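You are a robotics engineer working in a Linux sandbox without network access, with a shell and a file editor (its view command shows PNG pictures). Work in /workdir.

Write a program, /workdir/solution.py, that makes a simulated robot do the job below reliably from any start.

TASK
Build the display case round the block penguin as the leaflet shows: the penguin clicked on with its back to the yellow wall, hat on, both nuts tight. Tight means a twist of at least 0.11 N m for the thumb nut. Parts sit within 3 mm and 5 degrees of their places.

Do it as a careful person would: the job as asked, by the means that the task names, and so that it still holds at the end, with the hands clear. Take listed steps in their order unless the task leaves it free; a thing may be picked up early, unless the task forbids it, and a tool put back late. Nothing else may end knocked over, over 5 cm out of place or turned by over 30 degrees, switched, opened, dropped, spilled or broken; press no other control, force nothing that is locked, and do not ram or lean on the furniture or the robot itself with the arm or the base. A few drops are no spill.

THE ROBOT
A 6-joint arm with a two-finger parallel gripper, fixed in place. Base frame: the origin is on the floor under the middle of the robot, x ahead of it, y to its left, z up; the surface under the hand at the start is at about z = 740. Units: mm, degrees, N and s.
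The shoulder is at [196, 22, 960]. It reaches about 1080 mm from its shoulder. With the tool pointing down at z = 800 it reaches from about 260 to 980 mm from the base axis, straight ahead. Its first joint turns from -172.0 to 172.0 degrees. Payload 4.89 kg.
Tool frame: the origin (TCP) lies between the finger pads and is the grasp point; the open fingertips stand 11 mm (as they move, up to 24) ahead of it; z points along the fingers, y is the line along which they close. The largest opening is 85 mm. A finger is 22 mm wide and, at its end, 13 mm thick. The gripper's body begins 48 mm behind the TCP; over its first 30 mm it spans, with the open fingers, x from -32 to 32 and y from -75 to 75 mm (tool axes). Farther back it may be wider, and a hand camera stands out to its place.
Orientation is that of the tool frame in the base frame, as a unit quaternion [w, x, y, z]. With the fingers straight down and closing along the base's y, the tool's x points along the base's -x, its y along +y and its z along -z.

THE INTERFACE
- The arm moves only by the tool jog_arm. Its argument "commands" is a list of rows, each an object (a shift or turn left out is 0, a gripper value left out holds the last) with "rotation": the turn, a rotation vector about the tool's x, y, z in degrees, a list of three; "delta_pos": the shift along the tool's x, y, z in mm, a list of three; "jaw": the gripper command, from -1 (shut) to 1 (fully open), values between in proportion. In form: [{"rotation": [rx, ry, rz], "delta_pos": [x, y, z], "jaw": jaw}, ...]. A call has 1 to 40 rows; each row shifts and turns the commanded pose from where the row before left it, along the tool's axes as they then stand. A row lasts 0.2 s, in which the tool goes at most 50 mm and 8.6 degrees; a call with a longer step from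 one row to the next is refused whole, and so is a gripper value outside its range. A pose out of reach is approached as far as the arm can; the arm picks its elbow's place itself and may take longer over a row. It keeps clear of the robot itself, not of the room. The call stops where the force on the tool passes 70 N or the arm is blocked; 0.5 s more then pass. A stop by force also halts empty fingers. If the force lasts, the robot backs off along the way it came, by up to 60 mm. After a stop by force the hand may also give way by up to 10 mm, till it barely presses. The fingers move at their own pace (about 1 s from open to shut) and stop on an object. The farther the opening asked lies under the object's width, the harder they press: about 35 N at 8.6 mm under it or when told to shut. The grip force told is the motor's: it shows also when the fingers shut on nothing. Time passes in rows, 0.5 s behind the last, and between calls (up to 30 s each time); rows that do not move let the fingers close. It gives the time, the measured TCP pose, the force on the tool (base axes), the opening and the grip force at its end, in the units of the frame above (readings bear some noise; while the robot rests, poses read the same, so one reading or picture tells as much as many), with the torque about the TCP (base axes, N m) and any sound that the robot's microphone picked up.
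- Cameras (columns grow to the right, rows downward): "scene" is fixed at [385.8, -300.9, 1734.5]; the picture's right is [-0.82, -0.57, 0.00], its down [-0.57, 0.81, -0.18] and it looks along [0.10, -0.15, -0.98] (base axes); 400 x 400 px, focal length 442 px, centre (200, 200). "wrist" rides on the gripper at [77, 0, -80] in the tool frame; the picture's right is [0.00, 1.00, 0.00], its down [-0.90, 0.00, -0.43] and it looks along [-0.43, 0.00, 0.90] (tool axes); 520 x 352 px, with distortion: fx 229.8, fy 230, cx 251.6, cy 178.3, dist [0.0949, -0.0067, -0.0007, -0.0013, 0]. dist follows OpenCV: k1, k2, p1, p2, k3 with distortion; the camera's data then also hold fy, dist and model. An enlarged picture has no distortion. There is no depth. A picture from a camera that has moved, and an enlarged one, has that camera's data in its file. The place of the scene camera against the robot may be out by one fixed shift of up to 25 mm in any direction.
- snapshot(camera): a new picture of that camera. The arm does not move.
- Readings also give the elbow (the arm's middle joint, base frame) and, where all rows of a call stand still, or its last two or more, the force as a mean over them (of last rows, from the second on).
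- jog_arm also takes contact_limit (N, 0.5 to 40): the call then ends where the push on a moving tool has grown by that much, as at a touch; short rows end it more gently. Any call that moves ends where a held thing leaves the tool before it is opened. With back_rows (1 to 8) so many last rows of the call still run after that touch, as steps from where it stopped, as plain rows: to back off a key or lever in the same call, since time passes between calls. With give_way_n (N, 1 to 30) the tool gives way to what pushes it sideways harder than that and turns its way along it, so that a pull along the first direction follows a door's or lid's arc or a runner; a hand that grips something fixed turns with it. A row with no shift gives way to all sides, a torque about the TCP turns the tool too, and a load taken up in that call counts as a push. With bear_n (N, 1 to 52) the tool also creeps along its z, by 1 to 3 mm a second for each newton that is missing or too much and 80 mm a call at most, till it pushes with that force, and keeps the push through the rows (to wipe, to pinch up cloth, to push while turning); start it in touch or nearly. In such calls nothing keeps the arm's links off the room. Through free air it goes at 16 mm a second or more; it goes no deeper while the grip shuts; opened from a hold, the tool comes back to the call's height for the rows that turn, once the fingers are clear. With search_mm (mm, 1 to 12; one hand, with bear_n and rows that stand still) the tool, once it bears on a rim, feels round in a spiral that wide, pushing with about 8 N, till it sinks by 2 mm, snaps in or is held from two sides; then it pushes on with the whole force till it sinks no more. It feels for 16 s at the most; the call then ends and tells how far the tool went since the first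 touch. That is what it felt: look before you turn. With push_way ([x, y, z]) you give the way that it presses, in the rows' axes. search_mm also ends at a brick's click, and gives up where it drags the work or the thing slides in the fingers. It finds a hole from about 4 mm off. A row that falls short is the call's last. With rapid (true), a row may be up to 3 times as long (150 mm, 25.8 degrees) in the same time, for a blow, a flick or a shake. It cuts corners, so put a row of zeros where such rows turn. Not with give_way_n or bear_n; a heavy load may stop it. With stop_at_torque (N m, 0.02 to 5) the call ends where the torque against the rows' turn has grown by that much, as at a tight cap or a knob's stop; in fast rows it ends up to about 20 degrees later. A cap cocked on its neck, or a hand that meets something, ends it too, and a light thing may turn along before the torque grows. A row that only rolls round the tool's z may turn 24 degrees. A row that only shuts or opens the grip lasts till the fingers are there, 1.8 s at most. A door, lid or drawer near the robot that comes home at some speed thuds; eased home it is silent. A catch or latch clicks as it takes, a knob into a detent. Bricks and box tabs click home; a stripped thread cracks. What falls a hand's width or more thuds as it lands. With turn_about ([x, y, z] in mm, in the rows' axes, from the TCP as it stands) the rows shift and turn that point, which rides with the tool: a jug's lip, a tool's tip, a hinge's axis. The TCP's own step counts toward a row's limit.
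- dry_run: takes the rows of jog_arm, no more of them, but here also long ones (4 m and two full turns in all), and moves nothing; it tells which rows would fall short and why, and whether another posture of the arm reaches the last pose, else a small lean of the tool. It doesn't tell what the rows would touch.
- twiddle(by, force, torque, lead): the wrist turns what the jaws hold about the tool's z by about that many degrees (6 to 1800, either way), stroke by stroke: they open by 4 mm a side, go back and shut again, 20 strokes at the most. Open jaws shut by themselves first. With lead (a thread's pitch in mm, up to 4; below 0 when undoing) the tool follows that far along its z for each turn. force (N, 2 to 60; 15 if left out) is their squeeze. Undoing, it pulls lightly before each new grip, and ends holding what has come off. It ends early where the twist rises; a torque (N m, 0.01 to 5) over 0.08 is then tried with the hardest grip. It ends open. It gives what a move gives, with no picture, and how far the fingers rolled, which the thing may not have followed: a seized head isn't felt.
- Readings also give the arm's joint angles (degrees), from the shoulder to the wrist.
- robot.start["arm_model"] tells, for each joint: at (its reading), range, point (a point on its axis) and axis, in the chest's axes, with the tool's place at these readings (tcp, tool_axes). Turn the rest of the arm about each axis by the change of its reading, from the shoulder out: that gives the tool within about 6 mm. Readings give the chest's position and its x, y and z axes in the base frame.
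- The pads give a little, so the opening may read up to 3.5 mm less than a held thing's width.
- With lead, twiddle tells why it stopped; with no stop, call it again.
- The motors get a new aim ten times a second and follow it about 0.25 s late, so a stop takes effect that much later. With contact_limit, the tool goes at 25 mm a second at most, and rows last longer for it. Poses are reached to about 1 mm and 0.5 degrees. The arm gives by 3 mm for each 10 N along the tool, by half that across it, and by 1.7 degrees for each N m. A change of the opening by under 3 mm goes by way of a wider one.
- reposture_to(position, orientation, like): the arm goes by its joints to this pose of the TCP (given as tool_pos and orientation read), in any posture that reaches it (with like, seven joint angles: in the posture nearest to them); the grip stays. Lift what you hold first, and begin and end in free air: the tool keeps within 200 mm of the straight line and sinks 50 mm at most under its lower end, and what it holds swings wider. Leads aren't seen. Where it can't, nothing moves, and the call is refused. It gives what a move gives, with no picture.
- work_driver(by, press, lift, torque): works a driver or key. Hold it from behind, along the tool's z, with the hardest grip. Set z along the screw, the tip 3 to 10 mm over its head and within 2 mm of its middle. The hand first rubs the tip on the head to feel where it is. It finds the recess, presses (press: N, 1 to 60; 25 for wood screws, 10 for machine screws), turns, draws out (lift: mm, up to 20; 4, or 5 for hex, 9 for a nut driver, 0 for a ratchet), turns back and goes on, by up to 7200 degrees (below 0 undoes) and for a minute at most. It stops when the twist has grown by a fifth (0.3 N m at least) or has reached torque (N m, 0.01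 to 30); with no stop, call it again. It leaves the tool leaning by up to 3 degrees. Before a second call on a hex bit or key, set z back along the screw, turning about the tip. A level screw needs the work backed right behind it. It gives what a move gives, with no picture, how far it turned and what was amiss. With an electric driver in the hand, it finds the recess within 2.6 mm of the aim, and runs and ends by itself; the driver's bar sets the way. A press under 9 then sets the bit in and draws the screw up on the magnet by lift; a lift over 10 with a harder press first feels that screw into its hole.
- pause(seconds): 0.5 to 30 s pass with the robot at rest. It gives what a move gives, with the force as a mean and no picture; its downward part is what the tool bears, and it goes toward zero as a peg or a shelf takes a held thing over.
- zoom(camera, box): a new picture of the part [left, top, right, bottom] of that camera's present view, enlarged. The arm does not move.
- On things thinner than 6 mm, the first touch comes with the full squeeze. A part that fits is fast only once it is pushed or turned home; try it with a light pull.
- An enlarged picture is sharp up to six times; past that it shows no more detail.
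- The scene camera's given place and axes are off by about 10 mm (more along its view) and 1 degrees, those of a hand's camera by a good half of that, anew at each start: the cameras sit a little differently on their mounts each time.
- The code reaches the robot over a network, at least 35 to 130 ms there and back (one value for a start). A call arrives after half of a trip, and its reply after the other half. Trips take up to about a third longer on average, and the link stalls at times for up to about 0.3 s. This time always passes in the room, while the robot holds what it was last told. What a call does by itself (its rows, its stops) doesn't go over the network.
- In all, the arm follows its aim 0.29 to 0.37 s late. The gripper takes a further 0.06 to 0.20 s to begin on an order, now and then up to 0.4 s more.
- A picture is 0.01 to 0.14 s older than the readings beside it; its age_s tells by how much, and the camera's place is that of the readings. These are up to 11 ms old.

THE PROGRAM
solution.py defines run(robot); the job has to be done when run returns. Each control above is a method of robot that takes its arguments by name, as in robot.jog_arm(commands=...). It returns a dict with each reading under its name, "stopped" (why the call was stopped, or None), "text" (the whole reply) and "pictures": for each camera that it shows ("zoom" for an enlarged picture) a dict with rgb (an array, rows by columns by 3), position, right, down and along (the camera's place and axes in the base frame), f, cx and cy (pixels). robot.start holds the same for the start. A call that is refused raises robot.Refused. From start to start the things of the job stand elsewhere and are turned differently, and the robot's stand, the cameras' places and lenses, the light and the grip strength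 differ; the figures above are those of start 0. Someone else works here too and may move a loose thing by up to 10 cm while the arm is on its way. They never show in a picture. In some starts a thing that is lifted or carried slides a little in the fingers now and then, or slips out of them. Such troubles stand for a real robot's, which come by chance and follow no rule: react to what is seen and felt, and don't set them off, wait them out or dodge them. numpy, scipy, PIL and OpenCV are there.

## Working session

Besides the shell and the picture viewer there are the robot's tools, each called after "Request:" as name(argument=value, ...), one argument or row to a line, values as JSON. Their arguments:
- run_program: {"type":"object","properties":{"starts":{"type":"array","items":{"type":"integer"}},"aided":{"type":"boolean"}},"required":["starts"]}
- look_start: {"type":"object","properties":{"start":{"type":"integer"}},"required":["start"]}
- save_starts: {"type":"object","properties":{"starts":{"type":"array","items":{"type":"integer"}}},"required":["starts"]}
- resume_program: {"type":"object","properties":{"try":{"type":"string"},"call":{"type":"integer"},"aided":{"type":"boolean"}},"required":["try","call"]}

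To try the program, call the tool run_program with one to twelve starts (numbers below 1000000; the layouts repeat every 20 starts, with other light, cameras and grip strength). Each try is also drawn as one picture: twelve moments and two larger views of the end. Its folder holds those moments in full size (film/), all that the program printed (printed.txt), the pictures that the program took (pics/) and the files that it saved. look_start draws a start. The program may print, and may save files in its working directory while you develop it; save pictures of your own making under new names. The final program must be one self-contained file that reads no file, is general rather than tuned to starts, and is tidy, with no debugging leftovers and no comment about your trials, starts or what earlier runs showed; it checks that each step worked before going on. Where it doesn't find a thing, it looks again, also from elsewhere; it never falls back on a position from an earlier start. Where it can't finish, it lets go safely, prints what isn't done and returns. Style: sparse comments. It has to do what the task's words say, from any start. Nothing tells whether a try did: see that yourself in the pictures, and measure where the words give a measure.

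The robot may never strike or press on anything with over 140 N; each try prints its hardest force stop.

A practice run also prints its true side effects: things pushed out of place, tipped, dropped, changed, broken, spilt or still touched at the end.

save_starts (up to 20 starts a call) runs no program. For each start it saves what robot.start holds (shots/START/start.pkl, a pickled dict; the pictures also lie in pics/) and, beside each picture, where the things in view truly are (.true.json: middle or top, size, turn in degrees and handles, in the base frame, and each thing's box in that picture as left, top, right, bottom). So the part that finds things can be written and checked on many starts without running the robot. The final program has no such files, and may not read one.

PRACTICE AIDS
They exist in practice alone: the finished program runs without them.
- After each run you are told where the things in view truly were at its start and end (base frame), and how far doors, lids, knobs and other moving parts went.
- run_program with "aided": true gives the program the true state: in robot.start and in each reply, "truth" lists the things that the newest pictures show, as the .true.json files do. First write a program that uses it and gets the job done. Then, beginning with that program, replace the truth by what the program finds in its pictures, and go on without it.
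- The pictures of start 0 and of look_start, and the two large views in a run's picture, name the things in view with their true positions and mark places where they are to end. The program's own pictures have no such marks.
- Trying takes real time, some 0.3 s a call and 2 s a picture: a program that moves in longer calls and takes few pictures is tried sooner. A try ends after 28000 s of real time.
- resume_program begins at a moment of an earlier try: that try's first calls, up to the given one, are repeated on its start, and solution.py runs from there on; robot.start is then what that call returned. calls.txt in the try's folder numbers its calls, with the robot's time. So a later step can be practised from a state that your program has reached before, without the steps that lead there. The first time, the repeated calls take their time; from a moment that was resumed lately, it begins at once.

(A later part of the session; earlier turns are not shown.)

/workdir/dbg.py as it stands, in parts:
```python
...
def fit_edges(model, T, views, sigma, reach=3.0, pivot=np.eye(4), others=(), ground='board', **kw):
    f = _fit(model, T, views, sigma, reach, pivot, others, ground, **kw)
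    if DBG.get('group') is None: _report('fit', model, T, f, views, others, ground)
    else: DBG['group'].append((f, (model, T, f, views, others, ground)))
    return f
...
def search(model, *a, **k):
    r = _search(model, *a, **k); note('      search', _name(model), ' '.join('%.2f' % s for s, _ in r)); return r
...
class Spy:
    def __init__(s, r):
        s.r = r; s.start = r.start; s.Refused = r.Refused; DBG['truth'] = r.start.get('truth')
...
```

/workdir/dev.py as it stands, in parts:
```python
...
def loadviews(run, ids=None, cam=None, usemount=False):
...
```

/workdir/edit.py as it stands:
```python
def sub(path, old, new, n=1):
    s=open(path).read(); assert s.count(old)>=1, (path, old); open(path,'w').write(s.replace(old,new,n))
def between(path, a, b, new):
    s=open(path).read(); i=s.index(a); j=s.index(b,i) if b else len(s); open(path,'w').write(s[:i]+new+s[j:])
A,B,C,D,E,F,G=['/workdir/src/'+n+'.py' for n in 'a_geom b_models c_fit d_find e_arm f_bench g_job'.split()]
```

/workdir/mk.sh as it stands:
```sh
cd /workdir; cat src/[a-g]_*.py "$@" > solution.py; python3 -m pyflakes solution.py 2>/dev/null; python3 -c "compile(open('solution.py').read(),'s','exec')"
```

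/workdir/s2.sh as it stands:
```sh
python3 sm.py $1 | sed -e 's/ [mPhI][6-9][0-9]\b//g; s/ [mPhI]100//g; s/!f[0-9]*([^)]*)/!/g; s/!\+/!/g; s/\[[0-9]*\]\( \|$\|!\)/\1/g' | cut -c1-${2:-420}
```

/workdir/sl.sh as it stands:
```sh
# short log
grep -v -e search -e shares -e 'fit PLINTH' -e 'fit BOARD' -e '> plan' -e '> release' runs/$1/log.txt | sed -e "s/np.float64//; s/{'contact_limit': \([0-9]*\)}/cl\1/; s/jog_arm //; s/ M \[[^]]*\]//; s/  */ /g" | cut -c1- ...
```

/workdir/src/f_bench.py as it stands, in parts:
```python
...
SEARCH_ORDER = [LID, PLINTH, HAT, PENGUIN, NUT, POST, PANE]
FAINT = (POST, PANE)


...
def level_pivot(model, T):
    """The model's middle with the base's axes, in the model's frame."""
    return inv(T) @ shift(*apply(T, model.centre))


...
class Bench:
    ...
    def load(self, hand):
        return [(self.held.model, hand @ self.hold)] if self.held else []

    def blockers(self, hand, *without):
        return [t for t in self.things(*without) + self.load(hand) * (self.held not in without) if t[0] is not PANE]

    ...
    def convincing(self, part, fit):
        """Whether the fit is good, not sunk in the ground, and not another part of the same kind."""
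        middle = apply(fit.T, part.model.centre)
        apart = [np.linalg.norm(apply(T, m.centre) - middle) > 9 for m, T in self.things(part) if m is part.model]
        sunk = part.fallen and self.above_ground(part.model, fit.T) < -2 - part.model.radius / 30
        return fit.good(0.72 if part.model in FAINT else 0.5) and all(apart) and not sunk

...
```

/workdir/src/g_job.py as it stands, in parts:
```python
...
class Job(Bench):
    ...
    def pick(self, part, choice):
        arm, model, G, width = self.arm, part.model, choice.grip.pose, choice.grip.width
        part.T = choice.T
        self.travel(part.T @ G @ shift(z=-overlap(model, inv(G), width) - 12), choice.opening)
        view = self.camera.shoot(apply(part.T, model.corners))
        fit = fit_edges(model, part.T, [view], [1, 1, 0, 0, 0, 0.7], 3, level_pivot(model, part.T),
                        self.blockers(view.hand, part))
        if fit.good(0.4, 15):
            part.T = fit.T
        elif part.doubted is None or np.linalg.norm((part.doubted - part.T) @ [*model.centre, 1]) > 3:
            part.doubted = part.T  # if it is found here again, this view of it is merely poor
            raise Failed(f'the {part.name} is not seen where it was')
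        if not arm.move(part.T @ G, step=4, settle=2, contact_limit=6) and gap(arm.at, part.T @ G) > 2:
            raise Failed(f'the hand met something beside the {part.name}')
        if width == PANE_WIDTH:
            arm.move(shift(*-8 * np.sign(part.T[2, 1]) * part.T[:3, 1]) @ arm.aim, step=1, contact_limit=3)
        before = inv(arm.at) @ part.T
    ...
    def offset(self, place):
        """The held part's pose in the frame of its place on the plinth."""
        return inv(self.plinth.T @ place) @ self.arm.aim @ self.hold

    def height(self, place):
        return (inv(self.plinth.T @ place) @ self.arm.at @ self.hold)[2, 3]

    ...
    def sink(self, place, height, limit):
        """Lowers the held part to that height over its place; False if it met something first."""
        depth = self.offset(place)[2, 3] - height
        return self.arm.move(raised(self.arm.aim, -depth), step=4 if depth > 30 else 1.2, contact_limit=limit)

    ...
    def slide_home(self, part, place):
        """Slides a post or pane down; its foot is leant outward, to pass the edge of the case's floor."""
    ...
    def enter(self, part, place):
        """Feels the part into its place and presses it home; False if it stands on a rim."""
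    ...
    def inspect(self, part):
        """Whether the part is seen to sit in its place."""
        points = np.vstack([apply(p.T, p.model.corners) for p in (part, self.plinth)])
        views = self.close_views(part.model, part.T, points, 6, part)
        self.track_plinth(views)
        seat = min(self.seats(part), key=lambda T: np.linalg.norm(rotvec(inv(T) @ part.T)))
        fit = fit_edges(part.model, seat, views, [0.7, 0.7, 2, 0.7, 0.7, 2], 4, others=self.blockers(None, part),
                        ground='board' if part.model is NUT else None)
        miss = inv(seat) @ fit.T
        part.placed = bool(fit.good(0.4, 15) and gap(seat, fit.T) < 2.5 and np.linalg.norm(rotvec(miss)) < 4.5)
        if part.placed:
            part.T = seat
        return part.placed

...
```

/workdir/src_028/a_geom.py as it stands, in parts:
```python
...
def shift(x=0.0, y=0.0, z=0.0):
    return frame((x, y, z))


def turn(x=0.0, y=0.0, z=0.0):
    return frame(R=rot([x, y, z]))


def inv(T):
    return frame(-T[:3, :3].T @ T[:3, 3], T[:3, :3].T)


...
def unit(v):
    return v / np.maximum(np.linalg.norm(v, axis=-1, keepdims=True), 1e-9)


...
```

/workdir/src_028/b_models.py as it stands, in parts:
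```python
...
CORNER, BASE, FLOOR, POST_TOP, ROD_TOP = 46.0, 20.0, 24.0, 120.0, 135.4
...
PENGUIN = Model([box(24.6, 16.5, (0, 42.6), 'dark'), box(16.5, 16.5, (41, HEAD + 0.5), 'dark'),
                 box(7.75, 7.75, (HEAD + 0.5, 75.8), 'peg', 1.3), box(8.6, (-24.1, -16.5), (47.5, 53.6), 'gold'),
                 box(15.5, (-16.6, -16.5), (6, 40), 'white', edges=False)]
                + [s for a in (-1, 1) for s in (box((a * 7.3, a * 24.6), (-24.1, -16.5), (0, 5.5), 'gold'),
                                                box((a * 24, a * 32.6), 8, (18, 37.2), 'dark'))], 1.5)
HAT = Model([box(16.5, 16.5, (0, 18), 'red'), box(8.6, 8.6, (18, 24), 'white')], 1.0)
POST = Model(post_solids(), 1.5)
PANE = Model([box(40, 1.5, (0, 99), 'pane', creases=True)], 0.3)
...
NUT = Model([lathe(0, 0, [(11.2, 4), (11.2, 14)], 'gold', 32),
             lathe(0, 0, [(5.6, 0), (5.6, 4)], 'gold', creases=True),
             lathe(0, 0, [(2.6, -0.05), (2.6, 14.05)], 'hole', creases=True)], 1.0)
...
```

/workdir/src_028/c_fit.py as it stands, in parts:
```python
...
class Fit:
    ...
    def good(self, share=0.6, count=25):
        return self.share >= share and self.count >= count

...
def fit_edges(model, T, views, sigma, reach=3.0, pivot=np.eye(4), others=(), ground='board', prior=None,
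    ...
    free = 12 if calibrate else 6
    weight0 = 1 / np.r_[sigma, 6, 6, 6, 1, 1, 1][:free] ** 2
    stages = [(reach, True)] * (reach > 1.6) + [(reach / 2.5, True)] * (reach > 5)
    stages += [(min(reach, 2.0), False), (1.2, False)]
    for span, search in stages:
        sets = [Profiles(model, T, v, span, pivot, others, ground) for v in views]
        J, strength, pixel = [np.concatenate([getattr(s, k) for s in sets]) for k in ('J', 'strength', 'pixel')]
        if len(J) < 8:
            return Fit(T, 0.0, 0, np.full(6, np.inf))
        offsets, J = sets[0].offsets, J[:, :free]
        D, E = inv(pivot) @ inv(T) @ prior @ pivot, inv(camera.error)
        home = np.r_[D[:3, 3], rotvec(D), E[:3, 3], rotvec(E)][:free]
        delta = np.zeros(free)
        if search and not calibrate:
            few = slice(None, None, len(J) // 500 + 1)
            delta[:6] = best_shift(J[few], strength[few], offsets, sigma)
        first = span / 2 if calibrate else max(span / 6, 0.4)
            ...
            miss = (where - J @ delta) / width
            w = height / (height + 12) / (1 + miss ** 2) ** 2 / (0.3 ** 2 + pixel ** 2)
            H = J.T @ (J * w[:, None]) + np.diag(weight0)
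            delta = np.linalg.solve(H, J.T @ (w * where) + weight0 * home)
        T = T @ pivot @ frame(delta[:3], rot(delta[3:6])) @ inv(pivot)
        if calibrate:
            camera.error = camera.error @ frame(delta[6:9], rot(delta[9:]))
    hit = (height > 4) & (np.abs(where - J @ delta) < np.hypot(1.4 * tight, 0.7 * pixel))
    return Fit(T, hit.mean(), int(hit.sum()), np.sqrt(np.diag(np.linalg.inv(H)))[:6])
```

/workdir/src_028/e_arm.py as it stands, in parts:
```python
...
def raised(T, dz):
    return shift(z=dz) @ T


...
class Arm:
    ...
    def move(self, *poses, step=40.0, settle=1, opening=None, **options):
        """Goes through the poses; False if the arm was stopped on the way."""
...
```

```bash
cd /workdir && export OMP_NUM_THREADS=1 && cat > e28.py <<'E'
import pickle,glob,sys,numpy as np,re
for run in sys.argv[1:]:
  for d in sorted(glob.glob(f'runs/{run}*')):
    out={0:[],1:[]};pl=None
    for f in sorted(glob.glob(d+'/v[0-9]*.pkl')):
        tr=pickle.load(open(f,'rb'))['truth'] or []
        for t in tr:
            if t['name']=='case plinth': pl=t
        if pl is None: continue
        for t in tr:
            if t['name']=='corner post' and abs(t['foot_top_z'][0]-768)<2:
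                a=np.radians(pl['yaw']);dx=np.array(t['centre'][:2])-pl['centre'][:2];x=dx@[np.cos(a),np.sin(a)]
                e=(t['yaw']-pl['yaw']+45)%90-45;k=int(x>0)
                if not out[k] or abs(out[k][-1][1]-e)>0.7: out[k].append((int(f[-7:-4]),round(e,1)))
    print(d,out)
E
python3 e28.py 027 026 028_start3; grep -n -e '> insert' -e '> tighten' -A1 runs/027_start30/log.txt | grep -o -e '> [a-z ]*' -e ' v \[[0-9]*' | tr '\n' ' '; ls runs/029_start38 runs/029_start38/film
```

```text
runs/027_start0 {0: [(35, 0.0), (53, 2.0), (71, 0.0), (81, -1.0), (91, 0.0), (99, -1.0)], 1: [(45, -1.0), (61, 0.0)]}
runs/027_start30 {0: [(39, 0.0), (49, -1.0), (59, -2.0), (76, -1.0), (104, 0.0)], 1: [(49, 0.0), (68, 2.0), (76, 1.0), (104, 2.0)]}
runs/027_start33 {0: [(35, -1.0), (45, 0.0), (73, -4.0)], 1: [(45, 0.0), (65, 1.0), (73, 0.0), (91, 1.0)]}
runs/027_start34 {0: [(37, 0.0), (72, 1.0)], 1: [(45, 0.0), (72, 4.0), (91, 3.0)]}
runs/026_start30 {0: [], 1: []}
runs/028_start3 {0: [(73, 0.0), (101, 2.0), (132, 1.0)], 1: [(81, 0.0), (132, -2.0)]}
> insert penguin  v [16 > insert hat  v [26 > insert left post  v [35 > insert right post  v [45 > insert left pane  v [55 > insert right pane  v [65 > insert front pane  v [74 > insert lid  v [82 > insert left nut  v [91 > tighten left nut >  > insert right nut  v [100 > tighten right nut >  runs/029_start38:
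calls.txt
film
film.png
pics
printed.txt
solution.py

runs/029_start38/film:
00_0s.png
01_34s.png
02_93s.png
03_124s.png
04_164s.png
05_211s.png
06_301s.png
07_375s.png
08_466s.png
09_581s.png
10_884s.png
11_1107s.png
```

View /workdir/runs/029_start38/film.png

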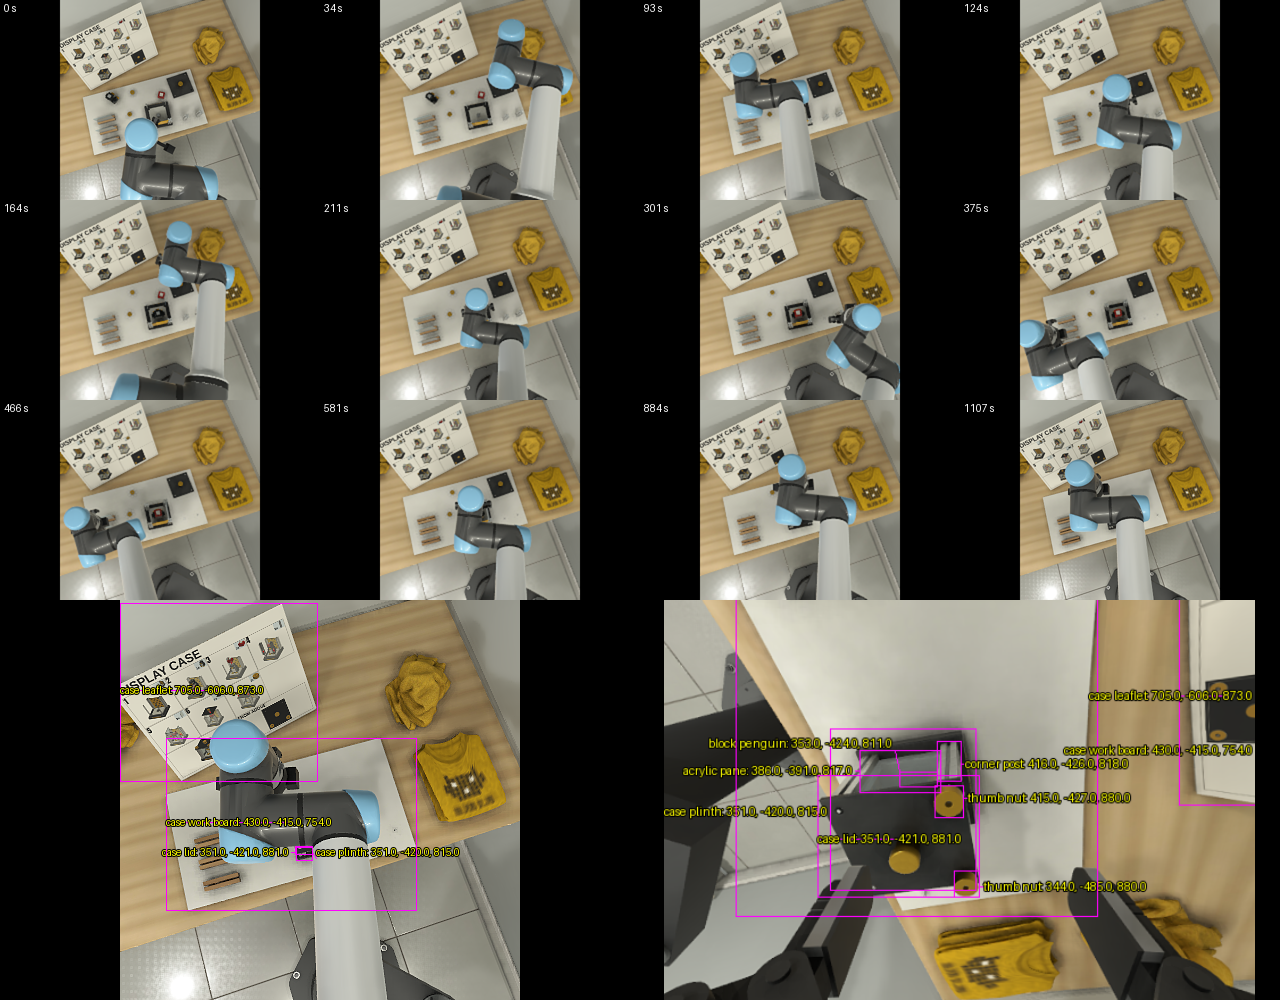

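```bash
cd /workdir && python3 - <<'E'
from edit import *
between(G,"    def slide_home(self","    def enter(self",'''    def slide_home(self, part, place):
        """Slides a post or pane down; its foot is leant outward, to pass the edge of the case's floor."""
        if not self.sink(place, FLOOR - BASE + 6, 8) and not self.sink(place, FLOOR - BASE + 6, 14):
            return False
        top = self.plinth.T @ shift(*part.seat[:2, 3], POST_TOP)
        upright = raised(self.arm.aim, -self.offset(place)[2, 3])

        def lean(angle, height):
            outward = turn(*angle * np.cross(unit(part.seat[:3, 3] * [1, 1, 0]), [0, 0, 1]))
            self.arm.move(top @ outward @ inv(top) @ raised(upright, height), step=2, settle=3, contact_limit=10)

        for angle in (0.4, 1.0, 1.8):
            lean(angle, FLOOR - BASE + 4)
            self.sink(place, -3, 4)
            if self.height(place) < 2:
                if part.model is PANE:  # back against that edge, it turns the posts square
                    lean(-0.5, self.height(place) + 0.7)
                break
        return True

''')
E
sh mk.sh dbg.py
```

```text
(no output)
```

Request:
run_program(
  starts=[39,40,41,42,43,44],
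  aided=true,
)

```text
start 39: the program ran to its end; ended at 1234 s after 456 calls; force stops 0; side effects: none; picture: runs/030_start39/film.png
truly, at the start (base frame, mm): case plinth middle [397.0, -443.0, 815.0], turned 47.0 degrees; corner post middle [194.0, -504.0, 798.0], turned -136.0 degrees; corner post middle [143.0, -552.0, 798.0], turned -136.0 degrees; acrylic pane middle [469.0, -228.0, 797.0], turned -136.0 degrees; acrylic pane middle [507.0, -267.0, 797.0], turned -136.0 degrees; acrylic pane middle [545.0, -307.0, 797.0], turned -136.0 degrees; case lid middle [366.0, -624.0, 761.0], turned -123.0 degrees; block penguin middle [191.0, -603.0, 786.0], turned 115.0 degrees; red bobble hat middle [569.0, -453.0, 760.0], turned -82.0 degrees; thumb nut middle [244.0, -572.0, 755.0], turned -41.0 degrees; thumb nut middle [231.0, -521.0, 755.0], turned -65.0 degrees; case work board middle [400.0, -444.0, 754.0], turned -136.0 degrees; case leaflet middle [679.0, -594.0, 873.0], turned -133.0 degrees
truly, at the end (base frame, mm): case plinth middle [398.0, -443.0, 815.0], turned 48.0 degrees; corner post middle [401.0, -508.0, 818.0], turned -44.0 degrees; acrylic pane middle [367.0, -476.0, 817.0], turned -42.0 degrees; case lid middle [399.0, -442.0, 881.0], turned 138.0 degrees; thumb nut middle [401.0, -508.0, 880.0], turned -155.0 degrees; thumb nut middle [463.0, -440.0, 880.0], turned 167.0 degrees; case work board middle [400.0, -444.0, 754.0], turned -136.0 degrees; case leaflet middle [679.0, -594.0, 873.0], turned -133.0 degrees
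hat: the hat is not seen where it was
The case is built.
cpu 147 wall 1303 pics 123

start 40: the program ran to its end; ended at 1121 s after 374 calls; force stops 0; side effects: none; picture: runs/030_start40/film.png
truly, at the start (base frame, mm): case plinth middle [463.0, -407.0, 815.0], turned 133.0 degrees; corner post middle [296.0, -499.0, 798.0], turned -135.0 degrees; corner post middle [246.0, -548.0, 798.0], turned -135.0 degrees; acrylic pane middle [567.0, -218.0, 797.0], turned -135.0 degrees; acrylic pane middle [606.0, -257.0, 797.0], turned -135.0 degrees; acrylic pane middle [644.0, -296.0, 797.0], turned -135.0 degrees; case lid middle [361.0, -682.0, 761.0], turned -147.0 degrees; block penguin middle [386.0, -505.0, 786.0], turned -123.0 degrees; red bobble hat middle [589.0, -480.0, 760.0], turned 12.0 degrees; thumb nut middle [370.0, -326.0, 747.0], turned 141.0 degrees; thumb nut middle [337.0, -440.0, 755.0], turned -36.0 degrees; case work board middle [501.0, -436.0, 754.0], turned -135.0 degrees
truly, at the end (base frame, mm): case plinth middle [463.0, -407.0, 815.0], turned 133.0 degrees; corner post middle [465.0, -342.0, 818.0], turned -47.0 degrees; acrylic pane middle [432.0, -373.0, 817.0], turned 43.0 degrees; case lid middle [463.0, -407.0, 881.0], turned 133.0 degrees; thumb nut middle [465.0, -342.0, 880.0], turned 82.0 degrees; thumb nut middle [528.0, -409.0, 880.0], turned -32.0 degrees; case work board middle [501.0, -436.0, 754.0], turned -135.0 degrees; case leaflet middle [747.0, -634.0, 873.0], turned -136.0 degrees
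The case is built.
cpu 123 wall 1263 pics 101

start 41: the program ran to its end; ended at 1178 s after 388 calls; force stops 0; side effects: none; picture: runs/030_start41/film.png
truly, at the start (base frame, mm): case plinth middle [467.0, -387.0, 815.0], turned -56.0 degrees; corner post middle [345.0, -496.0, 798.0], turned -139.0 degrees; corner post middle [292.0, -542.0, 798.0], turned -139.0 degrees; acrylic pane middle [634.0, -234.0, 797.0], turned -139.0 degrees; acrylic pane middle [670.0, -275.0, 797.0], turned -139.0 degrees; acrylic pane middle [706.0, -317.0, 797.0], turned -139.0 degrees; case lid middle [390.0, -664.0, 761.0], turned 116.0 degrees; block penguin middle [627.0, -518.0, 786.0], turned -21.0 degrees; red bobble hat middle [586.0, -636.0, 757.0], turned 130.0 degrees; thumb nut middle [437.0, -519.0, 755.0], turned 51.0 degrees; thumb nut middle [731.0, -491.0, 755.0], turned -18.0 degrees; case work board middle [554.0, -447.0, 754.0], turned -139.0 degrees
truly, at the end (base frame, mm): case plinth middle [467.0, -387.0, 815.0], turned -56.0 degrees; case lid middle [468.0, -387.0, 881.0], turned 34.0 degrees; thumb nut middle [455.0, -450.0, 880.0], turned -43.0 degrees; thumb nut middle [403.0, -374.0, 880.0], turned -24.0 degrees; case work board middle [554.0, -447.0, 754.0], turned -139.0 degrees; case leaflet middle [776.0, -671.0, 873.0], turned -138.0 degrees
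penguin: the penguin is not seen where it was
The case is built.
cpu 133 wall 1279 pics 103

start 42: the program ran to its end; ended at 1095 s after 382 calls; force stops 0; side effects: none; picture: runs/030_start42/film.png
truly, at the start (base frame, mm): case plinth middle [500.0, -394.0, 815.0], turned -135.0 degrees; corner post middle [334.0, -497.0, 798.0], turned -135.0 degrees; corner post middle [284.0, -547.0, 798.0], turned -135.0 degrees; acrylic pane middle [603.0, -214.0, 797.0], turned -135.0 degrees; acrylic pane middle [642.0, -253.0, 797.0], turned -135.0 degrees; acrylic pane middle [681.0, -292.0, 797.0], turned -135.0 degrees; case lid middle [428.0, -683.0, 761.0], turned -173.0 degrees; block penguin middle [622.0, -554.0, 786.0], turned 116.0 degrees; red bobble hat middle [558.0, -477.0, 760.0], turned 30.0 degrees; thumb nut middle [498.0, -531.0, 755.0], turned 16.0 degrees; thumb nut middle [725.0, -233.0, 755.0], turned -129.0 degrees
truly, at the end (base frame, mm): case plinth middle [500.0, -393.0, 815.0], turned -135.0 degrees; corner post middle [500.0, -328.0, 818.0], turned -44.0 degrees; corner post middle [434.0, -393.0, 818.0], turned -46.0 degrees; acrylic pane middle [467.0, -426.0, 817.0], turned 135.0 degrees; case lid middle [501.0, -393.0, 881.0], turned 45.0 degrees; block penguin middle [497.0, -390.0, 811.0], turned -136.0 degrees; thumb nut middle [500.0, -328.0, 880.0], turned 66.0 degrees; thumb nut middle [435.0, -393.0, 880.0], turned 91.0 degrees; case work board middle [539.0, -433.0, 754.0], turned -135.0 degrees
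The case is built.
cpu 120 wall 1252 pics 102

start 43: the program ran to its end; ended at 1063 s after 378 calls; force stops 0; side effects: none; picture: runs/030_start43/film.png
truly, at the start (base frame, mm): case plinth middle [637.0, -474.0, 815.0], turned 93.0 degrees; corner post middle [365.0, -496.0, 798.0], turned -135.0 degrees; corner post middle [315.0, -546.0, 798.0], turned -135.0 degrees; acrylic pane middle [636.0, -216.0, 797.0], turned -135.0 degrees; acrylic pane middle [675.0, -256.0, 797.0], turned -135.0 degrees; acrylic pane middle [714.0, -295.0, 797.0], turned -135.0 degrees; case lid middle [427.0, -658.0, 761.0], turned 147.0 degrees; block penguin middle [540.0, -577.0, 786.0], turned 126.0 degrees; red bobble hat middle [452.0, -448.0, 760.0], turned -132.0 degrees; thumb nut middle [500.0, -302.0, 755.0], turned -59.0 degrees; thumb nut middle [424.0, -396.0, 755.0], turned 48.0 degrees; folded yellow t-shirt middle [188.0, -760.0, 771.0], turned -134.0 degrees; folded yellow t-shirt middle [197.0, -764.0, 750.0], turned -136.0 degrees
truly, at the end (base frame, mm): case plinth middle [637.0, -474.0, 815.0], turned 93.0 degrees; case lid middle [637.0, -474.0, 881.0], turned 93.0 degrees; thumb nut middle [681.0, -425.0, 880.0], turned -161.0 degrees; thumb nut middle [685.0, -517.0, 880.0], turned -70.0 degrees; case work board middle [570.0, -434.0, 754.0], turned -135.0 degrees; case leaflet middle [781.0, -632.0, 873.0], turned -138.0 degrees
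The case is built.
cpu 127 wall 1179 pics 103

start 44: the program ran to its end; ended at 1115 s after 395 calls; force stops 0; side effects: none; picture: runs/030_start44/film.png
truly, at the start (base frame, mm): case plinth middle [477.0, -371.0, 815.0], turned -69.0 degrees; corner post middle [284.0, -515.0, 798.0], turned -135.0 degrees; corner post middle [235.0, -564.0, 798.0], turned -135.0 degrees; acrylic pane middle [555.0, -234.0, 797.0], turned -135.0 degrees; acrylic pane middle [594.0, -273.0, 797.0], turned -135.0 degrees; acrylic pane middle [633.0, -312.0, 797.0], turned -135.0 degrees; case lid middle [454.0, -619.0, 761.0], turned 32.0 degrees; block penguin middle [352.0, -490.0, 786.0], turned -67.0 degrees; red bobble hat middle [709.0, -317.0, 760.0], turned -135.0 degrees; thumb nut middle [594.0, -474.0, 755.0], turned -137.0 degrees; thumb nut middle [710.0, -438.0, 755.0], turned -4.0 degrees; case work board middle [490.0, -452.0, 754.0], turned -135.0 degrees; case leaflet middle [657.0, -687.0, 873.0], turned -138.0 degrees
truly, at the end (base frame, mm): case plinth middle [477.0, -371.0, 815.0], turned -69.0 degrees; corner post middle [417.0, -345.0, 818.0], turned -67.0 degrees; acrylic pane middle [460.0, -329.0, 817.0], turned -159.0 degrees; case lid middle [478.0, -372.0, 881.0], turned -69.0 degrees; thumb nut middle [451.0, -431.0, 880.0], turned 48.0 degrees; thumb nut middle [418.0, -345.0, 880.0], turned -110.0 degrees; case work board middle [490.0, -452.0, 754.0], turned -135.0 degrees; case leaflet middle [657.0, -687.0, 873.0], turned -138.0 degrees
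hat: the hat is not seen where it was
The case is built.
cpu 135 wall 1225 pics 106
```

```bash
cd /workdir && export OMP_NUM_THREADS=1 && python3 e28.py 030; sh s2.sh 030 520; python3 - <<'E'
import pickle
d=pickle.load(open('runs/030_start44/v100.pkl','rb'))
for t in d['truth'][:3]: print(t)
E
grep -h -A1 twiddle runs/030_start44/log.txt | cut -c1-420 | grep twiddle | tail -3
```

```text
runs/030_start39 {0: [(49, 1.0), (66, 0.0), (97, -1.0), (122, -2.0)], 1: [(58, 1.0), (75, 0.0), (80, 1.0), (81, 0.0), (122, -1.0)]}
runs/030_start40 {0: [(39, 0.0), (74, -2.0)], 1: [(48, 0.0)]}
runs/030_start41 {0: [(45, 1.0), (61, 0.0)], 1: [(53, 1.0), (70, 0.0), (94, -1.0)]}
runs/030_start42 {0: [(37, 0.0), (56, 1.0)], 1: [(46, 0.0), (73, -1.0)]}
runs/030_start43 {0: [(37, 0.0), (55, -1.0), (75, 0.0)], 1: [(45, 0.0), (65, -1.0), (75, 0.0), (93, -1.0)]}
runs/030_start44 {0: [(45, 0.0), (62, 2.0)], 1: [(54, 0.0), (71, 1.0), (80, 0.0)]}
== 030_start39 ['camera p=[ 0.06 -1.31 -9.7 ] r=[-0.27  0.3   0.55] True']
 SURVEY SURVEY
  penguin:! {6.0 open 45 at [ 0.  0. 69.] lean 0}! (L12 snap)!
  hat: m56! m57! P0! ** pick the hat is not seen where it was** RECOVER EXAMINE m0! m0! SURVEY EXAMINE m48 m48 SURVEY EXAMINE m13! {6.9 open 45 at [-6.  0. 27.] lean 0} P44 P55! h59! (L12 snap)!
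  left post:! (L4)!
  right post:! (L4) (L4)!
  left pane:! (L4)!
  right pane:! NOTPLACED EXAMINE! {6.4 open 10 at [  0.   0. 103.] lean 0}! (L4)! NOTPLACED EXAMINE!
  front pane:! (L4)!
  lid:! (L8)!
  left nut:! (L4) tw1110 tw900 tw145T!
  right nut:! (L4) (L8) tw1040 tw900 tw269T!
== 030_start40 ['camera p=[-2.05 -3.97  1.57] r=[ 0.56 -0.24 -0.22] True']
 SURVEY SURVEY
  penguin: {1.7 open 51 at [-0. -8. 73.] lean 8} (L12 - snap)
  hat: P53! (L12 snap)
  left post: (L4)
  right post: (L4)
  left pane: (L4)
  right pane: (L4)
  front pane: (L4)
  lid: (L8)
  left nut: (L4) tw1040 tw900 tw264T
  right nut: (L4) tw1040 tw900 tw265T
== 030_start41 ['camera p=[ -1.56  -1.66 -16.3 ] r=[-0.22 -0.29 -0.19] True']
 SURVEY SURVEY
  penguin: P0! ** pick the penguin is not seen where it was** RECOVER EXAMINE m0! m9! SURVEY EXAMINE! (L12 snap)!
  hat: m35! {9.0 open 51 at [ 0. 11. 26.] lean 16}! (L12 snap)!
  left post:! (L4)!
  right post:! (L4)!
  left pane:! (L4)
  right pane:! (L4)!
  front pane:!
  lid:! (L8)
  left nut:! (L4) tw1060 tw900 tw238T!
  right nut:! {7.7 open 40 at [ 0.  0. 28.] lean 0}! (L4) tw1090 tw900 tw200T!
== 030_start42 ['camera p=[-1.34 -2.72 -4.95] r=[-0.33  0.28 -0.19] True']
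 SURVEY SURVEY
  penguin:<0 -0 -5 -0 -0 0> (L12 - snap)
  hat: {7.3 open 51 at [-0. -5. 29.] lean 16} P44! (L12 snap)
  left post:! (L4) (L4)!
  right post:! (L4)
  left pane:! (L4)!
  right pane:! (L4)
  front pane: (L4)!
  lid: (L8)
  left nut:! (L4) (L8) (L4) tw1060 tw900 tw242T
  right nut:! (L4) tw1050 tw900 tw241T!
== 030_start43 ['camera p=[-1.03  3.27 -2.72] r=[-0.07 -0.03 -0.06] True']
 SURVEY SURVEY
  penguin:<0 0 -7 0 -0 -0>! (L12 - snap)
  hat: P57 (L12 snap)
  left post:<-0 -0 -29 -0 0 -0>!
  right post: (L4)
  left pane:<0 0 -4 0 -0 0>!
  right pane:<-0 -0 -7 -0 0 -0> (L4)
  front pane: (L4)!
  lid: (L8)
  left nut: (L4) tw1060 tw900 tw243T
  right nut: (L4) tw1040 tw900 tw242T
== 030_start44 ['camera p=[-3.37 -3.67  5.03] r=[-0.27  0.25  0.02] True']
 SURVEY SURVEY
  penguin:! (L12 snap)
  hat: m57 m59 P0! ** pick the hat is not seen where it was** RECOVER EXAMINE m0! m0! SURVEY EXAMINE (L12 snap)!
  left post: (L4)
  right post: (L4) (L4)
  left pane: (L4)!
  right pane: (L4)!
  front pane: (L4)
  lid:! (L8)!
  left nut:! (L4) tw1040 tw900 tw228T
  right nut:! (L4) tw1060 tw900 tw241T!
{'name': 'case plinth', 'centre': [477.0, -371.0, 815.0], 'size': [124.0, 124.0, 135.0], 'yaw': -69.0, 'tilt': 0, 'foot_top_z': [748.0, 883.0]}
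{'name': 'corner post', 'centre': [417.0, -345.0, 818.0], 'size': [18.0, 18.0, 100.0], 'yaw': -67.0, 'tilt': 0, 'foot_top_z': [768.0, 868.0]}
{'name': 'corner post', 'centre': [451.0, -431.0, 818.0], 'size': [18.0, 18.0, 100.0], 'yaw': -69.0, 'tilt': 0, 'foot_top_z': [768.0, 868.0]}
[383 1004s]     twiddle {'by': 1200, 'force': 15, 'torque': 0.17, 'lead': 1.5} -> None [451.3, -431.1, 902.2] F [-0.1, -0.19, -0.19] M [-0.01, 0.01, 0.05] w 34.7 0.1 {'fingers rolled': 1060.0, 'strokes': 7}
[385 1067s]     twiddle {'by': 1200, 'force': 15, 'torque': 0.17, 'lead': 1.5} -> None [451.2, -430.8, 899.0] F [0.03, -0.05, -0.08] M [-0.02, -0.01, 0.02] w 34.5 0.1 {'fingers rolled': 900.0, 'strokes': 6}
[387 1104s]     twiddle {'by': 1200, 'force': 15, 'torque': 0.17, 'lead': 1.5} -> the twist at the wrist rose to the torque asked for [451.1, -431.2, 900.9] F [0.19, 0.07, -0.09] M [0.02, 0.0, 0.0] w 34.5 0.1 {'fingers rolled': 241.0, 'strokes': 4}
```

```bash
cd /workdir && sh sl.sh 030_start39 200 | grep -A42 "> insert right pane" | head -44
```

```text
[253 544s] > insert right pane
[257 552s] f077 check_hold PANE v [72] 0.97 n97 d [ 0. 0.2 -0. -0. -0. -0.1] at [ 428.5 -407.7 894.3] yaw -43.2 tilt 0.1 ERR [ 0.5 0.4 -2.2] low -1.7 yaw -0 tilt 0
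[259 555s] f079 check_hold PANE v [73] 0.96 n96 d [ 0. 0.1 -0. -0. -0. 0. ] at [ 431. -408. 869.6] yaw -42.6 tilt 0.2 ERR [ 1. 0.1 -1.9] low -2.5 yaw -1 tilt 0
[261 557s] f081 check_hold PANE v [74] 0.96 n96 d [ 0. -0. 0. -0. -0. 0.] at [ 429. -407.9 870.5] yaw -42.6 tilt 0.2 ERR [ 1. 0.2 -2. ] low -1.6 yaw -1 tilt 0
[266 572s] cl10 -> None [428.0, -407.8, 862.1] F [2.61, -0.88, -1.15] w 2.7 30.1 
[267 573s] {} -> None [428.0, -407.9, 862.2] F [0.8, -0.03, -0.51] w 10.0 0.1 
[268 576s] > inspect right pane
[270 579s] {} -> None [431.6, -418.4, 948.6] F [0.0, 0.26, -0.08] w 85.2 0.0 
[274 584s] f084 fit PANE v [75, 76] 0.91 n102 d [ 0. 0.7 -4.4 -1.4 -0.1 0.2] at [ 429.5 -407.1 761.9] yaw -42.5 tilt 1.4 ERR [ 2.3 2.9 -5.6] low -6.2 yaw -0 tilt 0
[274 584s] placed False
[274 584s] > examine right pane
[280 593s] f085 measure PANE v [77, 78] 0.92 n119 d [ 2.8 -0.8 -0.8 -0.5 0.3 0.3] at [ 429.6 -410.9 766. ] yaw -42.3 tilt 1.2 ERR [ 2.5 -1.2 -1.5] low -2.2 yaw -0 tilt 0
[280 593s] grasp merit 6.4 open 10 at [ 0. 0. 103.] lean 0
[280 593s] < plan cpu 6.6
[280 593s] > pick right pane
[282 604s] {} -> None [430.2, -409.4, 945.0] F [0.14, 0.25, -0.19] w 9.8 0.1 
[284 607s] f086 fit PANE v [79] 0.71 n47 d [-2.1 0.1 -0. 0. 0. -0.6] at [ 428.2 -409.3 766. ] yaw -42.9 tilt 1.2 ERR [ 1. 0.3 -1.5] low -2.2 yaw -1 tilt 0
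[286 611s] {} -> None [429.2, -408.3, 869.4] F [-0.67, -0.58, 0.21] w 3.3 29.7 
[287 611s] f087 fit PANE v [80] 1.00 n20 d [-0. 0.1 0. -0. 0. -0.1] at [ 427.6 -409.2 765.9] yaw -42.9 tilt 1.2 ERR [ 0.4 0.4 -2.6] low -2.2 yaw 0 tilt 1
[288 614s] > insert right pane
[292 620s] f088 check_hold PANE v [81] 0.92 n94 d [ 0.1 0.3 0. 0. -0. -0.1] at [ 428.7 -406.6 894.6] yaw -42.6 tilt 0.1 ERR [ 0.7 0.4 -1.9] low -1.5 yaw -1 tilt 0
[294 624s] f090 check_hold PANE v [82] 0.97 n99 d [ 0. 0. -0. 0. -0. -0.] at [ 430. -408.2 869.3] yaw -42.7 tilt 0.1 ERR [ 0.9 -0.1 -2.2] low -1.7 yaw -1 tilt 0
[296 626s] f092 check_hold PANE v [83] 0.83 n85 d [ 0. 0. -0. 0. -0. 0.] at [ 429. -408. 870.3] yaw -42.6 tilt 0.1 ERR [ 0.9 0. -2.2] low -1.8 yaw -1 tilt 0
[298 635s] cl8 -> None [428.0, -408.8, 881.1] F [4.3, -1.8, -0.2] w 2.8 29.7 
[300 639s] cl4 -> TOUCH [428.4, -408.6, 869.4] F [-0.6, -0.7, -0.1] w 2.8 29.5 
[302 642s] {} -> None [428.8, -408.1, 870.2] F [0.01, -0.06, 0.06] w 13.6 0.1 
[303 644s] > inspect right pane
[305 648s] {} -> None [431.5, -417.4, 947.8] F [0.19, 0.31, 0.12] w 85.0 0.1 
[309 652s] f095 fit PANE v [84, 85] 0.94 n109 d [-0.1 0.5 -3.5 -1. -0.1 -0.1] at [ 429.2 -407.1 762.8] yaw -42.7 tilt 1.0 ERR [ 1.7 2.6 -4.7] low -5.3 yaw 0 tilt 0
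[309 652s] placed False
[309 652s] > examine right pane
[315 662s] f096 measure PANE v [86, 87] 0.92 n117 d [ 0.8 -0.5 -0.4 -0.2 0. -0.1] at [ 428.3 -409.3 766.3] yaw -42.7 tilt 0.7 ERR [ 0.6 0.2 -1.2] low -1.8 yaw 0 tilt 0
[315 662s] > inspect right pane
[321 675s] f098 fit PANE v [88, 89] 0.98 n124 d [-0.1 -0.2 -0.5 0.3 0.1 0.1] at [ 428.9 -407.8 765.7] yaw -42.6 tilt 0.3 ERR [ 0.8 0.9 -1.8] low -2.3 yaw 0 tilt 0
[321 675s] placed True
[321 675s] > examine front pane
[327 683s] f099 measure PANE v [90, 91] 0.88 n278 d [ 0.1 -0.5 0.3 -2.1 0.3 -0. ] at [ 544.8 -304.4 746.6] yaw -136.3 tilt 2.1 ERR [ 0.9 1.2 -1. ] low -1.7 yaw -0 tilt 2
[327 683s] grasp merit 10.7 open 21 at [ 0. 0. 96.] lean 0
[327 683s] > pick front pane
[329 689s] {} -> None [548.2, -310.2, 946.3] F [-0.33, 0.0, -0.12] w 21.5 0.2 
[331 692s] f100 fit PANE v [92] 0.96 n137 d [ 0.6 0.4 0. 0. 0. -0.1] at [ 544.7 -305. 746.6] yaw -136.4 tilt 2.1 ERR [ 0.8 0.5 -1. ] low -1.7 yaw -0 tilt 2
[333 698s] {} -> None [546.8, -308.1, 842.1] F [-0.34, 0.41, -0.03] w 2.5 29.8 
[334 698s] f101 fit PANE v [93] 0.99 n99 d [ 0.8 0.2 0. -0.1 -0.1 -0.3] at [ 544.5 -304.8 746.2] yaw -136.4 tilt 2.1 ERR [ 0.7 0.8 -1.3] low -1.9 yaw -0 tilt 2
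[335 700s] > insert front pane
```

```bash
cd /workdir && grep -h -e "measure HAT" runs/030_start39/log.txt | cut -c1-150; for r in runs/030* runs/027* runs/026*; do grep -h -e "measure HAT" $r/log.txt | awk '{for(i=1;i<=NF;i++) if($i ~ /^n[0-9]+$/) printf "%s ", $(i-1)}'; echo -n "| "; done; echo; for r in runs/030* runs/027* runs/026*; do grep -h -e "measure PENGUIN" $r/log.txt | awk '{for(i=1;i<=NF;i++) if($i ~ /^n[0-9]+$/) printf "%s ", $(i-1)}'; echo -n "| "; done
```

```text
[ 71 164s] f026 measure HAT v [21, 22] 0.56 n266 d [ 0.6  0.9 -1.3 -0.   0.   1. ] at [ 568.9 -451.6  746.4] yaw 98.6 tilt 0.0 ERR [-0.1  1.4 -1.6] lo
[ 71 164s] f027 measure HAT v [21, 22] 0.57 n271 d [ -0.   -0.   -0.   -0.    0.  -90.1] at [ 568.9 -451.6  746.4] yaw 8.5 tilt 0.0 ERR [-0.1  1.4 -1.
[ 82 195s] f029 measure HAT v [24, 25] 0.00 n0 d [-0.   0.  -0.1  0.   0.  -0. ] at [ 568.9 -451.6  746.3] yaw 8.5 tilt 0.0 ERR [73.9 32.4 -1.7] low -
[ 82 195s] f030 measure HAT v [24, 25] 0.00 n0 d [ 0.  0. -0.  0. -0.  0.] at [ 568.9 -451.6  746.3] yaw 8.5 tilt 0.0 ERR [73.9 32.4 -1.7] low -1.7 ya
[ 97 218s] f031 measure HAT v [29, 30] 0.48 n226 d [-0.   0.3 -0.6 -0.  -0.  -2.4] at [ 495.2 -483.   746.5] yaw -1.3 tilt 0.0 ERR [ 0.2  1.  -1.5] lo
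[ 97 218s] f032 measure HAT v [29, 30] 0.48 n226 d [ 0. -0. -0. -0.  0.  0.] at [ 495.2 -483.   746.5] yaw -1.2 tilt 0.0 ERR [ 0.2  1.  -1.5] low -1.5
[112 249s] f033 measure HAT v [34, 35] 0.13 n63 d [-2.  -0.4 -1.4 -0.   0.  -1.1] at [ 496.1 -509.9  746.2] yaw 97.1 tilt 0.0 ERR [  1.1 -25.9  -1.8] 
[112 249s] f034 measure HAT v [34, 35] 0.64 n301 d [26.7 -2.4  0.2  0.  -0.  -7.2] at [ 495.2 -483.1  746.4] yaw 89.9 tilt 0.0 ERR [ 0.2  0.9 -1.6] lo
0.56 0.57 0.00 0.00 0.48 0.48 0.13 0.64 | 0.61 0.61 | 0.35 0.73 | 0.63 0.62 | 0.69 0.69 | 0.57 0.59 0.00 0.00 0.61 0.60 | 0.65 0.65 | 0.62 0.63 | 0.64 0.65 | 0.61 0.62 | | 
0.68 0.69 | 0.70 0.71 | 0.79 0.79 0.00 0.09 0.75 0.76 | 0.72 0.72 | 0.68 0.68 | 0.75 0.75 | 0.69 0.70 | 0.74 0.74 | 0.72 0.73 | 0.71 0.71 | | 
```

```bash
cd /workdir && export OMP_NUM_THREADS=1 && grep -n "tight\b\|prior\|spread" src/*.py | cut -c1-140 && cat > e29.py <<'E'
from es import *
import dev
F0=dev.fit_edges
res={}
for run in [os.path.basename(r) for r in sorted(glob.glob('runs/030*')+glob.glob('runs/027*')+glob.glob('runs/028*'))]:
    seen=set()
    for l in open(f'runs/{run}/log.txt'):
        m=re.search(r'f\d+ (measure|fit|check_hold) (HAT|PENGUIN) v \[([\d, ]+)\] ([\d.]+) n.* at \[([^\]]*)\] yaw (\S+) tilt (\S+) ERR \[([^\]]*)\]',l)
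        if not m or float(m[7])>2: continue
        ids=tuple(map(int,m[3].split(',')));e=np.array(m[8].split(),float);model=globals()[m[2]]
        ok=np.linalg.norm(e+[0,0,1.5])<3
        if (ids,ok) in seen or float(m[4])==0: continue
        seen.add((ids,ok))
        T=shift(*map(float,m[5].split()))@turn(z=float(m[6]));vs=loadviews(run,ids,usemount=True)
        o=[]
        for t in (.25,.4,.55):
            f=F0(model,T,vs,[1,1,.3,0,0,2],2,level_pivot(model,T),tight=t);o+=[f.share,*(f.T-T)[:2,3]]
        res.setdefault((m[2],m[1],ok),[]).append(o)
for k,v in sorted(res.items()):
    v=np.array(v);print(k,len(v),'min',v[:,::3].min(0),'med',np.median(v[:,::3],0),'max',v[:,::3].max(0),'move',np.abs(v[:,[1,2,4,5,7,8]]).mean(0))
E
python3 e29.py
```

```text
src/a_geom.py:128:        """Points spread over the outside, with the normal and the colour at each."""
src/c_fit.py:117:    def __init__(self, T, share, count, spread):
src/c_fit.py:118:        self.T, self.share, self.count, self.spread = T, share, count, spread
src/c_fit.py:133:    pool, spread = np.zeros((1, 6)), np.minimum(sigma, 0.5 * offsets[-1] / (np.sqrt((J ** 2).mean(0)) + 1e-9))
src/c_fit.py:137:        pool = np.vstack([pool, pool[rng.integers(len(pool), size=count)] + rng.normal(size=(count, 6)) * spread])
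src/c_fit.py:140:        pool, spread = pool[np.argsort(-total)[:12]], spread * 0.5
src/c_fit.py:153:def fit_edges(model, T, views, sigma, reach=3.0, pivot=np.eye(4), others=(), ground='board', prior=None,
src/c_fit.py:154:              calibrate=False, tight=0.25):
src/c_fit.py:157:    prior, camera = T if prior is None else prior, views[0].camera
src/c_fit.py:168:        D, E = inv(pivot) @ inv(T) @ prior @ pivot, inv(camera.error)
src/c_fit.py:175:        for width in np.geomspace(first, tight if span < 2.1 else first / 2, 6):
src/c_fit.py:185:    hit = (height > 4) & (np.abs(where - J @ delta) < np.hypot(1.4 * tight, 0.7 * pixel))
src/g_job.py:391:            tight = 'rose to the torque' in (arm.stopped or '')
src/g_job.py:392:            if tight or 'nothing' in (arm.stopped or ''):
src/g_job.py:396:        if not tight:
src/g_job.py:398:            raise Failed(f'the {part.name} did not get tight')
('HAT', 'check_hold', np.False_) 4 min [0.42 0.52 0.6 ] med [0.53 0.63 0.67] max [0.57 0.69 0.73] move [0.14 0.21 0.24 0.11 0.37 0.06]
('HAT', 'check_hold', np.True_) 30 min [0.38 0.4  0.44] med [0.65 0.75 0.83] max [0.85 0.92 0.98] move [0.27 0.16 0.34 0.16 0.34 0.16]
('HAT', 'fit', np.True_) 41 min [0.19 0.19 0.25] med [0.57 0.66 0.8 ] max [0.83 0.91 0.97] move [0.15 0.12 0.15 0.13 0.18 0.17]
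('HAT', 'measure', np.False_) 2 min [0.14 0.15 0.17] med [0.22 0.23 0.25] max [0.31 0.32 0.33] move [0.29 0.16 0.3  0.19 0.29 0.2 ]
('HAT', 'measure', np.True_) 24 min [0.35 0.47 0.57] med [0.63 0.69 0.77] max [0.93 0.95 0.96] move [0.03 0.03 0.04 0.03 0.06 0.05]
('PENGUIN', 'check_hold', np.True_) 39 min [0.38 0.47 0.52] med [0.79 0.85 0.88] max [0.91 0.95 0.98] move [0.15 0.14 0.15 0.13 0.14 0.13]
('PENGUIN', 'fit', np.True_) 42 min [0.68 0.77 0.86] med [0.77 0.88 0.94] max [0.91 0.96 0.99] move [0.11 0.1  0.12 0.1  0.12 0.1 ]
('PENGUIN', 'measure', np.False_) 3 min [0.62 0.68 0.77] med [0.72 0.74 0.8 ] max [0.77 0.79 0.84] move [0.06 0.06 0.1  0.08 0.1  0.08]
('PENGUIN', 'measure', np.True_) 18 min [0.65 0.75 0.87] med [0.72 0.83 0.91] max [0.91 0.92 0.94] move [0.03 0.04 0.03 0.04 0.04 0.05]
```

```bash
cd /workdir && python3 - <<'E'
from edit import *
sub(F,"fit.good(0.72 if part.model in FAINT else 0.5) and","fit.good(LEAST_SHARE.get(part.model, 0.5)) and")
sub(F,"FAINT = (POST, PANE)\n","FAINT, LEAST_SHARE = (POST, PANE), {POST: 0.72, PANE: 0.72, HAT: 0.4}\n")
sub(G,"        if fit.good(0.4, 15):\n            part.T = fit.T","        if fit.good(0.3 if model is HAT else 0.4, 15):\n            part.T = fit.T")
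sub(G,"""        fit = fit_edges(part.model, seat, views, [0.7, 0.7, 2, 0.7, 0.7, 2], 4, others=self.blockers(None, part),
                        ground='board' if part.model is NUT else None)
        miss = inv(seat) @ fit.T
""","""        for leeway in (2, 0.3):  # a fit that sinks into the case is repeated at the seat's height
            fit = fit_edges(part.model, seat, views, [0.7, 0.7, leeway, 0.7, 0.7, 2], 4,
                            others=self.blockers(None, part), ground='board' if part.model is NUT else None)
            miss = inv(seat) @ fit.T
            if miss[2, 3] > -1.5:
                break
""")
sub(C,"""    def __init__(self, T, share, count, spread):
        self.T, self.share, self.count, self.spread = T, share, count, spread""","""    def __init__(self, T, share, count):
        \"\"\"count model edge points, that share of the visible ones, lie on picture edges at the pose T.\"\"\"
        self.T, self.share, self.count = T, share, count""")
sub(C,"""ground='board', prior=None,
              calibrate=False, tight=0.25):""","""ground='board', calibrate=False):""")
sub(C,"prior, camera = T if prior is None else prior, views[0].camera","prior, camera, tight = T, views[0].camera, 0.25")
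sub(C,"Fit(T, 0.0, 0, np.full(6, np.inf))","Fit(T, 0.0, 0)")
sub(C,"int(hit.sum()), np.sqrt(np.diag(np.linalg.inv(H)))[:6])","int(hit.sum()))")
E
grep -c . /dev/null; for f in runs/0[12]*/printed.txt; do grep -H -i "slipped" $f | cut -c1-110; done | grep -v -e 023_ -e 028_ | head -20; grep -l "left the tool\|leaves the tool\|no longer" runs/*/log.txt 2>/dev/null| tr '\n' ' '
```

```text
0
runs/019_start0/printed.txt:penguin: the penguin slipped out
runs/018_start26/log.txt runs/019_start20/log.txt runs/020_start27/log.txt runs/022_start30/log.txt runs/022_start33/log.txt runs/022_start34/log.txt runs/023_start4/log.txt runs/023_start8/log.txt runs/024_start30/log.txt runs/024_start31/log.txt runs/027_start34/log.txt runs/028_start4/log.txt 
```

```bash
cd /workdir && grep -H -i -e "thud" -e "has left\|slipped\|left the" runs/0{1,2}*/log.txt | grep -v -e 023_ -e 028_ | sed -e 's/runs.//; s/.log.txt//' | cut -c1-260 | head -20; ls runs | wc -l; ls -d runs/0{18,19,2,3}* | sed 's/runs.//' | tr '\n' ' '
```

```text
019_start0:[ 49 133s] < FAILED insert the penguin slipped out
019_start19:[334 773s]     twiddle {'by': 900, 'force': 15, 'torque': 0.17, 'lead': 1.5} -> the grip shut on nothing [400.9, -506.2, 908.0] F [-0.05, 0.06, -0.06] M [0.02, 0.01, -0.05] w 0.0 28.9 {'heard': 'thud', 'fingers rolled': 180.0, 'strokes': 2}
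019_start27:[328 769s]     twiddle {'by': 900, 'force': 15, 'torque': 0.17, 'lead': 1.5} -> the grip shut on nothing [404.0, -242.4, 907.8] F [0.02, -0.11, 0.12] M [0.0, -0.01, 0.04] w 0.2 17.3 {'heard': 'thud', 'fingers rolled': 160.0, 'strokes': 2}
020_start27:[212 488s]     jog_arm {} -> stopped in row 7: the held thing left the tool; the commanded pose is now the measured one [557.6, -168.2, 960.5] F [0.4, -0.5, -0.3] M [-0.02, 0.03, 0.01] w 0.0 18.1 
020_start27:[212 488s] < FAILED insert stopped in row 7: the held thing left the tool; the commanded pose is now the measured one
022_start33:[110 271s]     jog_arm {} -> stopped in row 9: the held thing left the tool; the commanded pose is now the measured one [518.7, -404.8, 1011.0] F [0.5, 0.0, 0.0] M [-0.02, 0.01, -0.01] w 0.0 27.1 {'heard': 'thud'}
022_start33:[110 271s] < FAILED insert stopped in row 9: the held thing left the tool; the commanded pose is now the measured one
022_start34:[ 82 214s]     jog_arm {} -> stopped in row 11: the held thing left the tool; the commanded pose is now the measured one [508.3, -434.8, 946.5] F [0.3, -0.2, 0.1] M [0.06, -0.05, -0.03] w 25.8 0.1 {'heard': 'thud'}
022_start34:[ 82 214s] < FAILED insert stopped in row 11: the held thing left the tool; the commanded pose is now the measured one
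024_start31:[ 47 127s]     jog_arm {'contact_limit': 15} -> stopped in row 8: the held thing left the tool; the commanded pose is now the measured one [471.2, -326.6, 843.8] F [0.4, -0.3, 0.5] M [0.0, 0.01, 0.0] w 26.9 0.1 
024_start31:[304 681s]     jog_arm {} -> stopped in row 10: the held thing left the tool; the commanded pose is now the measured one [641.0, -352.3, 953.9] F [2.02, 0.32, -0.52] M [-0.02, 0.0, -0.01] w 0.0 33.2 {'heard': 'thud'}
024_start31:[304 681s] < FAILED insert stopped in row 10: the held thing left the tool; the commanded pose is now the measured one
027_start34:[356 946s]     jog_arm {} -> stopped in row 11: the held thing left the tool; the commanded pose is now the measured one [473.3, -456.5, 950.0] F [-0.7, -0.8, -0.3] M [0.04, -0.1, -0.01] w 0.0 25.1 {'heard': 'thud'}
027_start34:[356 946s] < FAILED insert stopped in row 11: the held thing left the tool; the commanded pose is now the measured one
71
018_start23 018_start26 019_start0 019_start19 019_start20 019_start21 019_start22 019_start27 020_start20 020_start21 020_start22 020_start27 021_start22 022_start30 022_start31 022_start32 022_start33 022_start34 022_start35 023_start3 023_start4 023_start5 023_start8 024_start30 024_start31 024_start32 025_start30 026_start30 027_start0 027_start30 027_start33 027_start34 028_start3 028_start4 028_start5 029_start36 029_start37 029_start38 030_start39 030_start40 030_start41 030_start42 030_start43 030_start44 
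```

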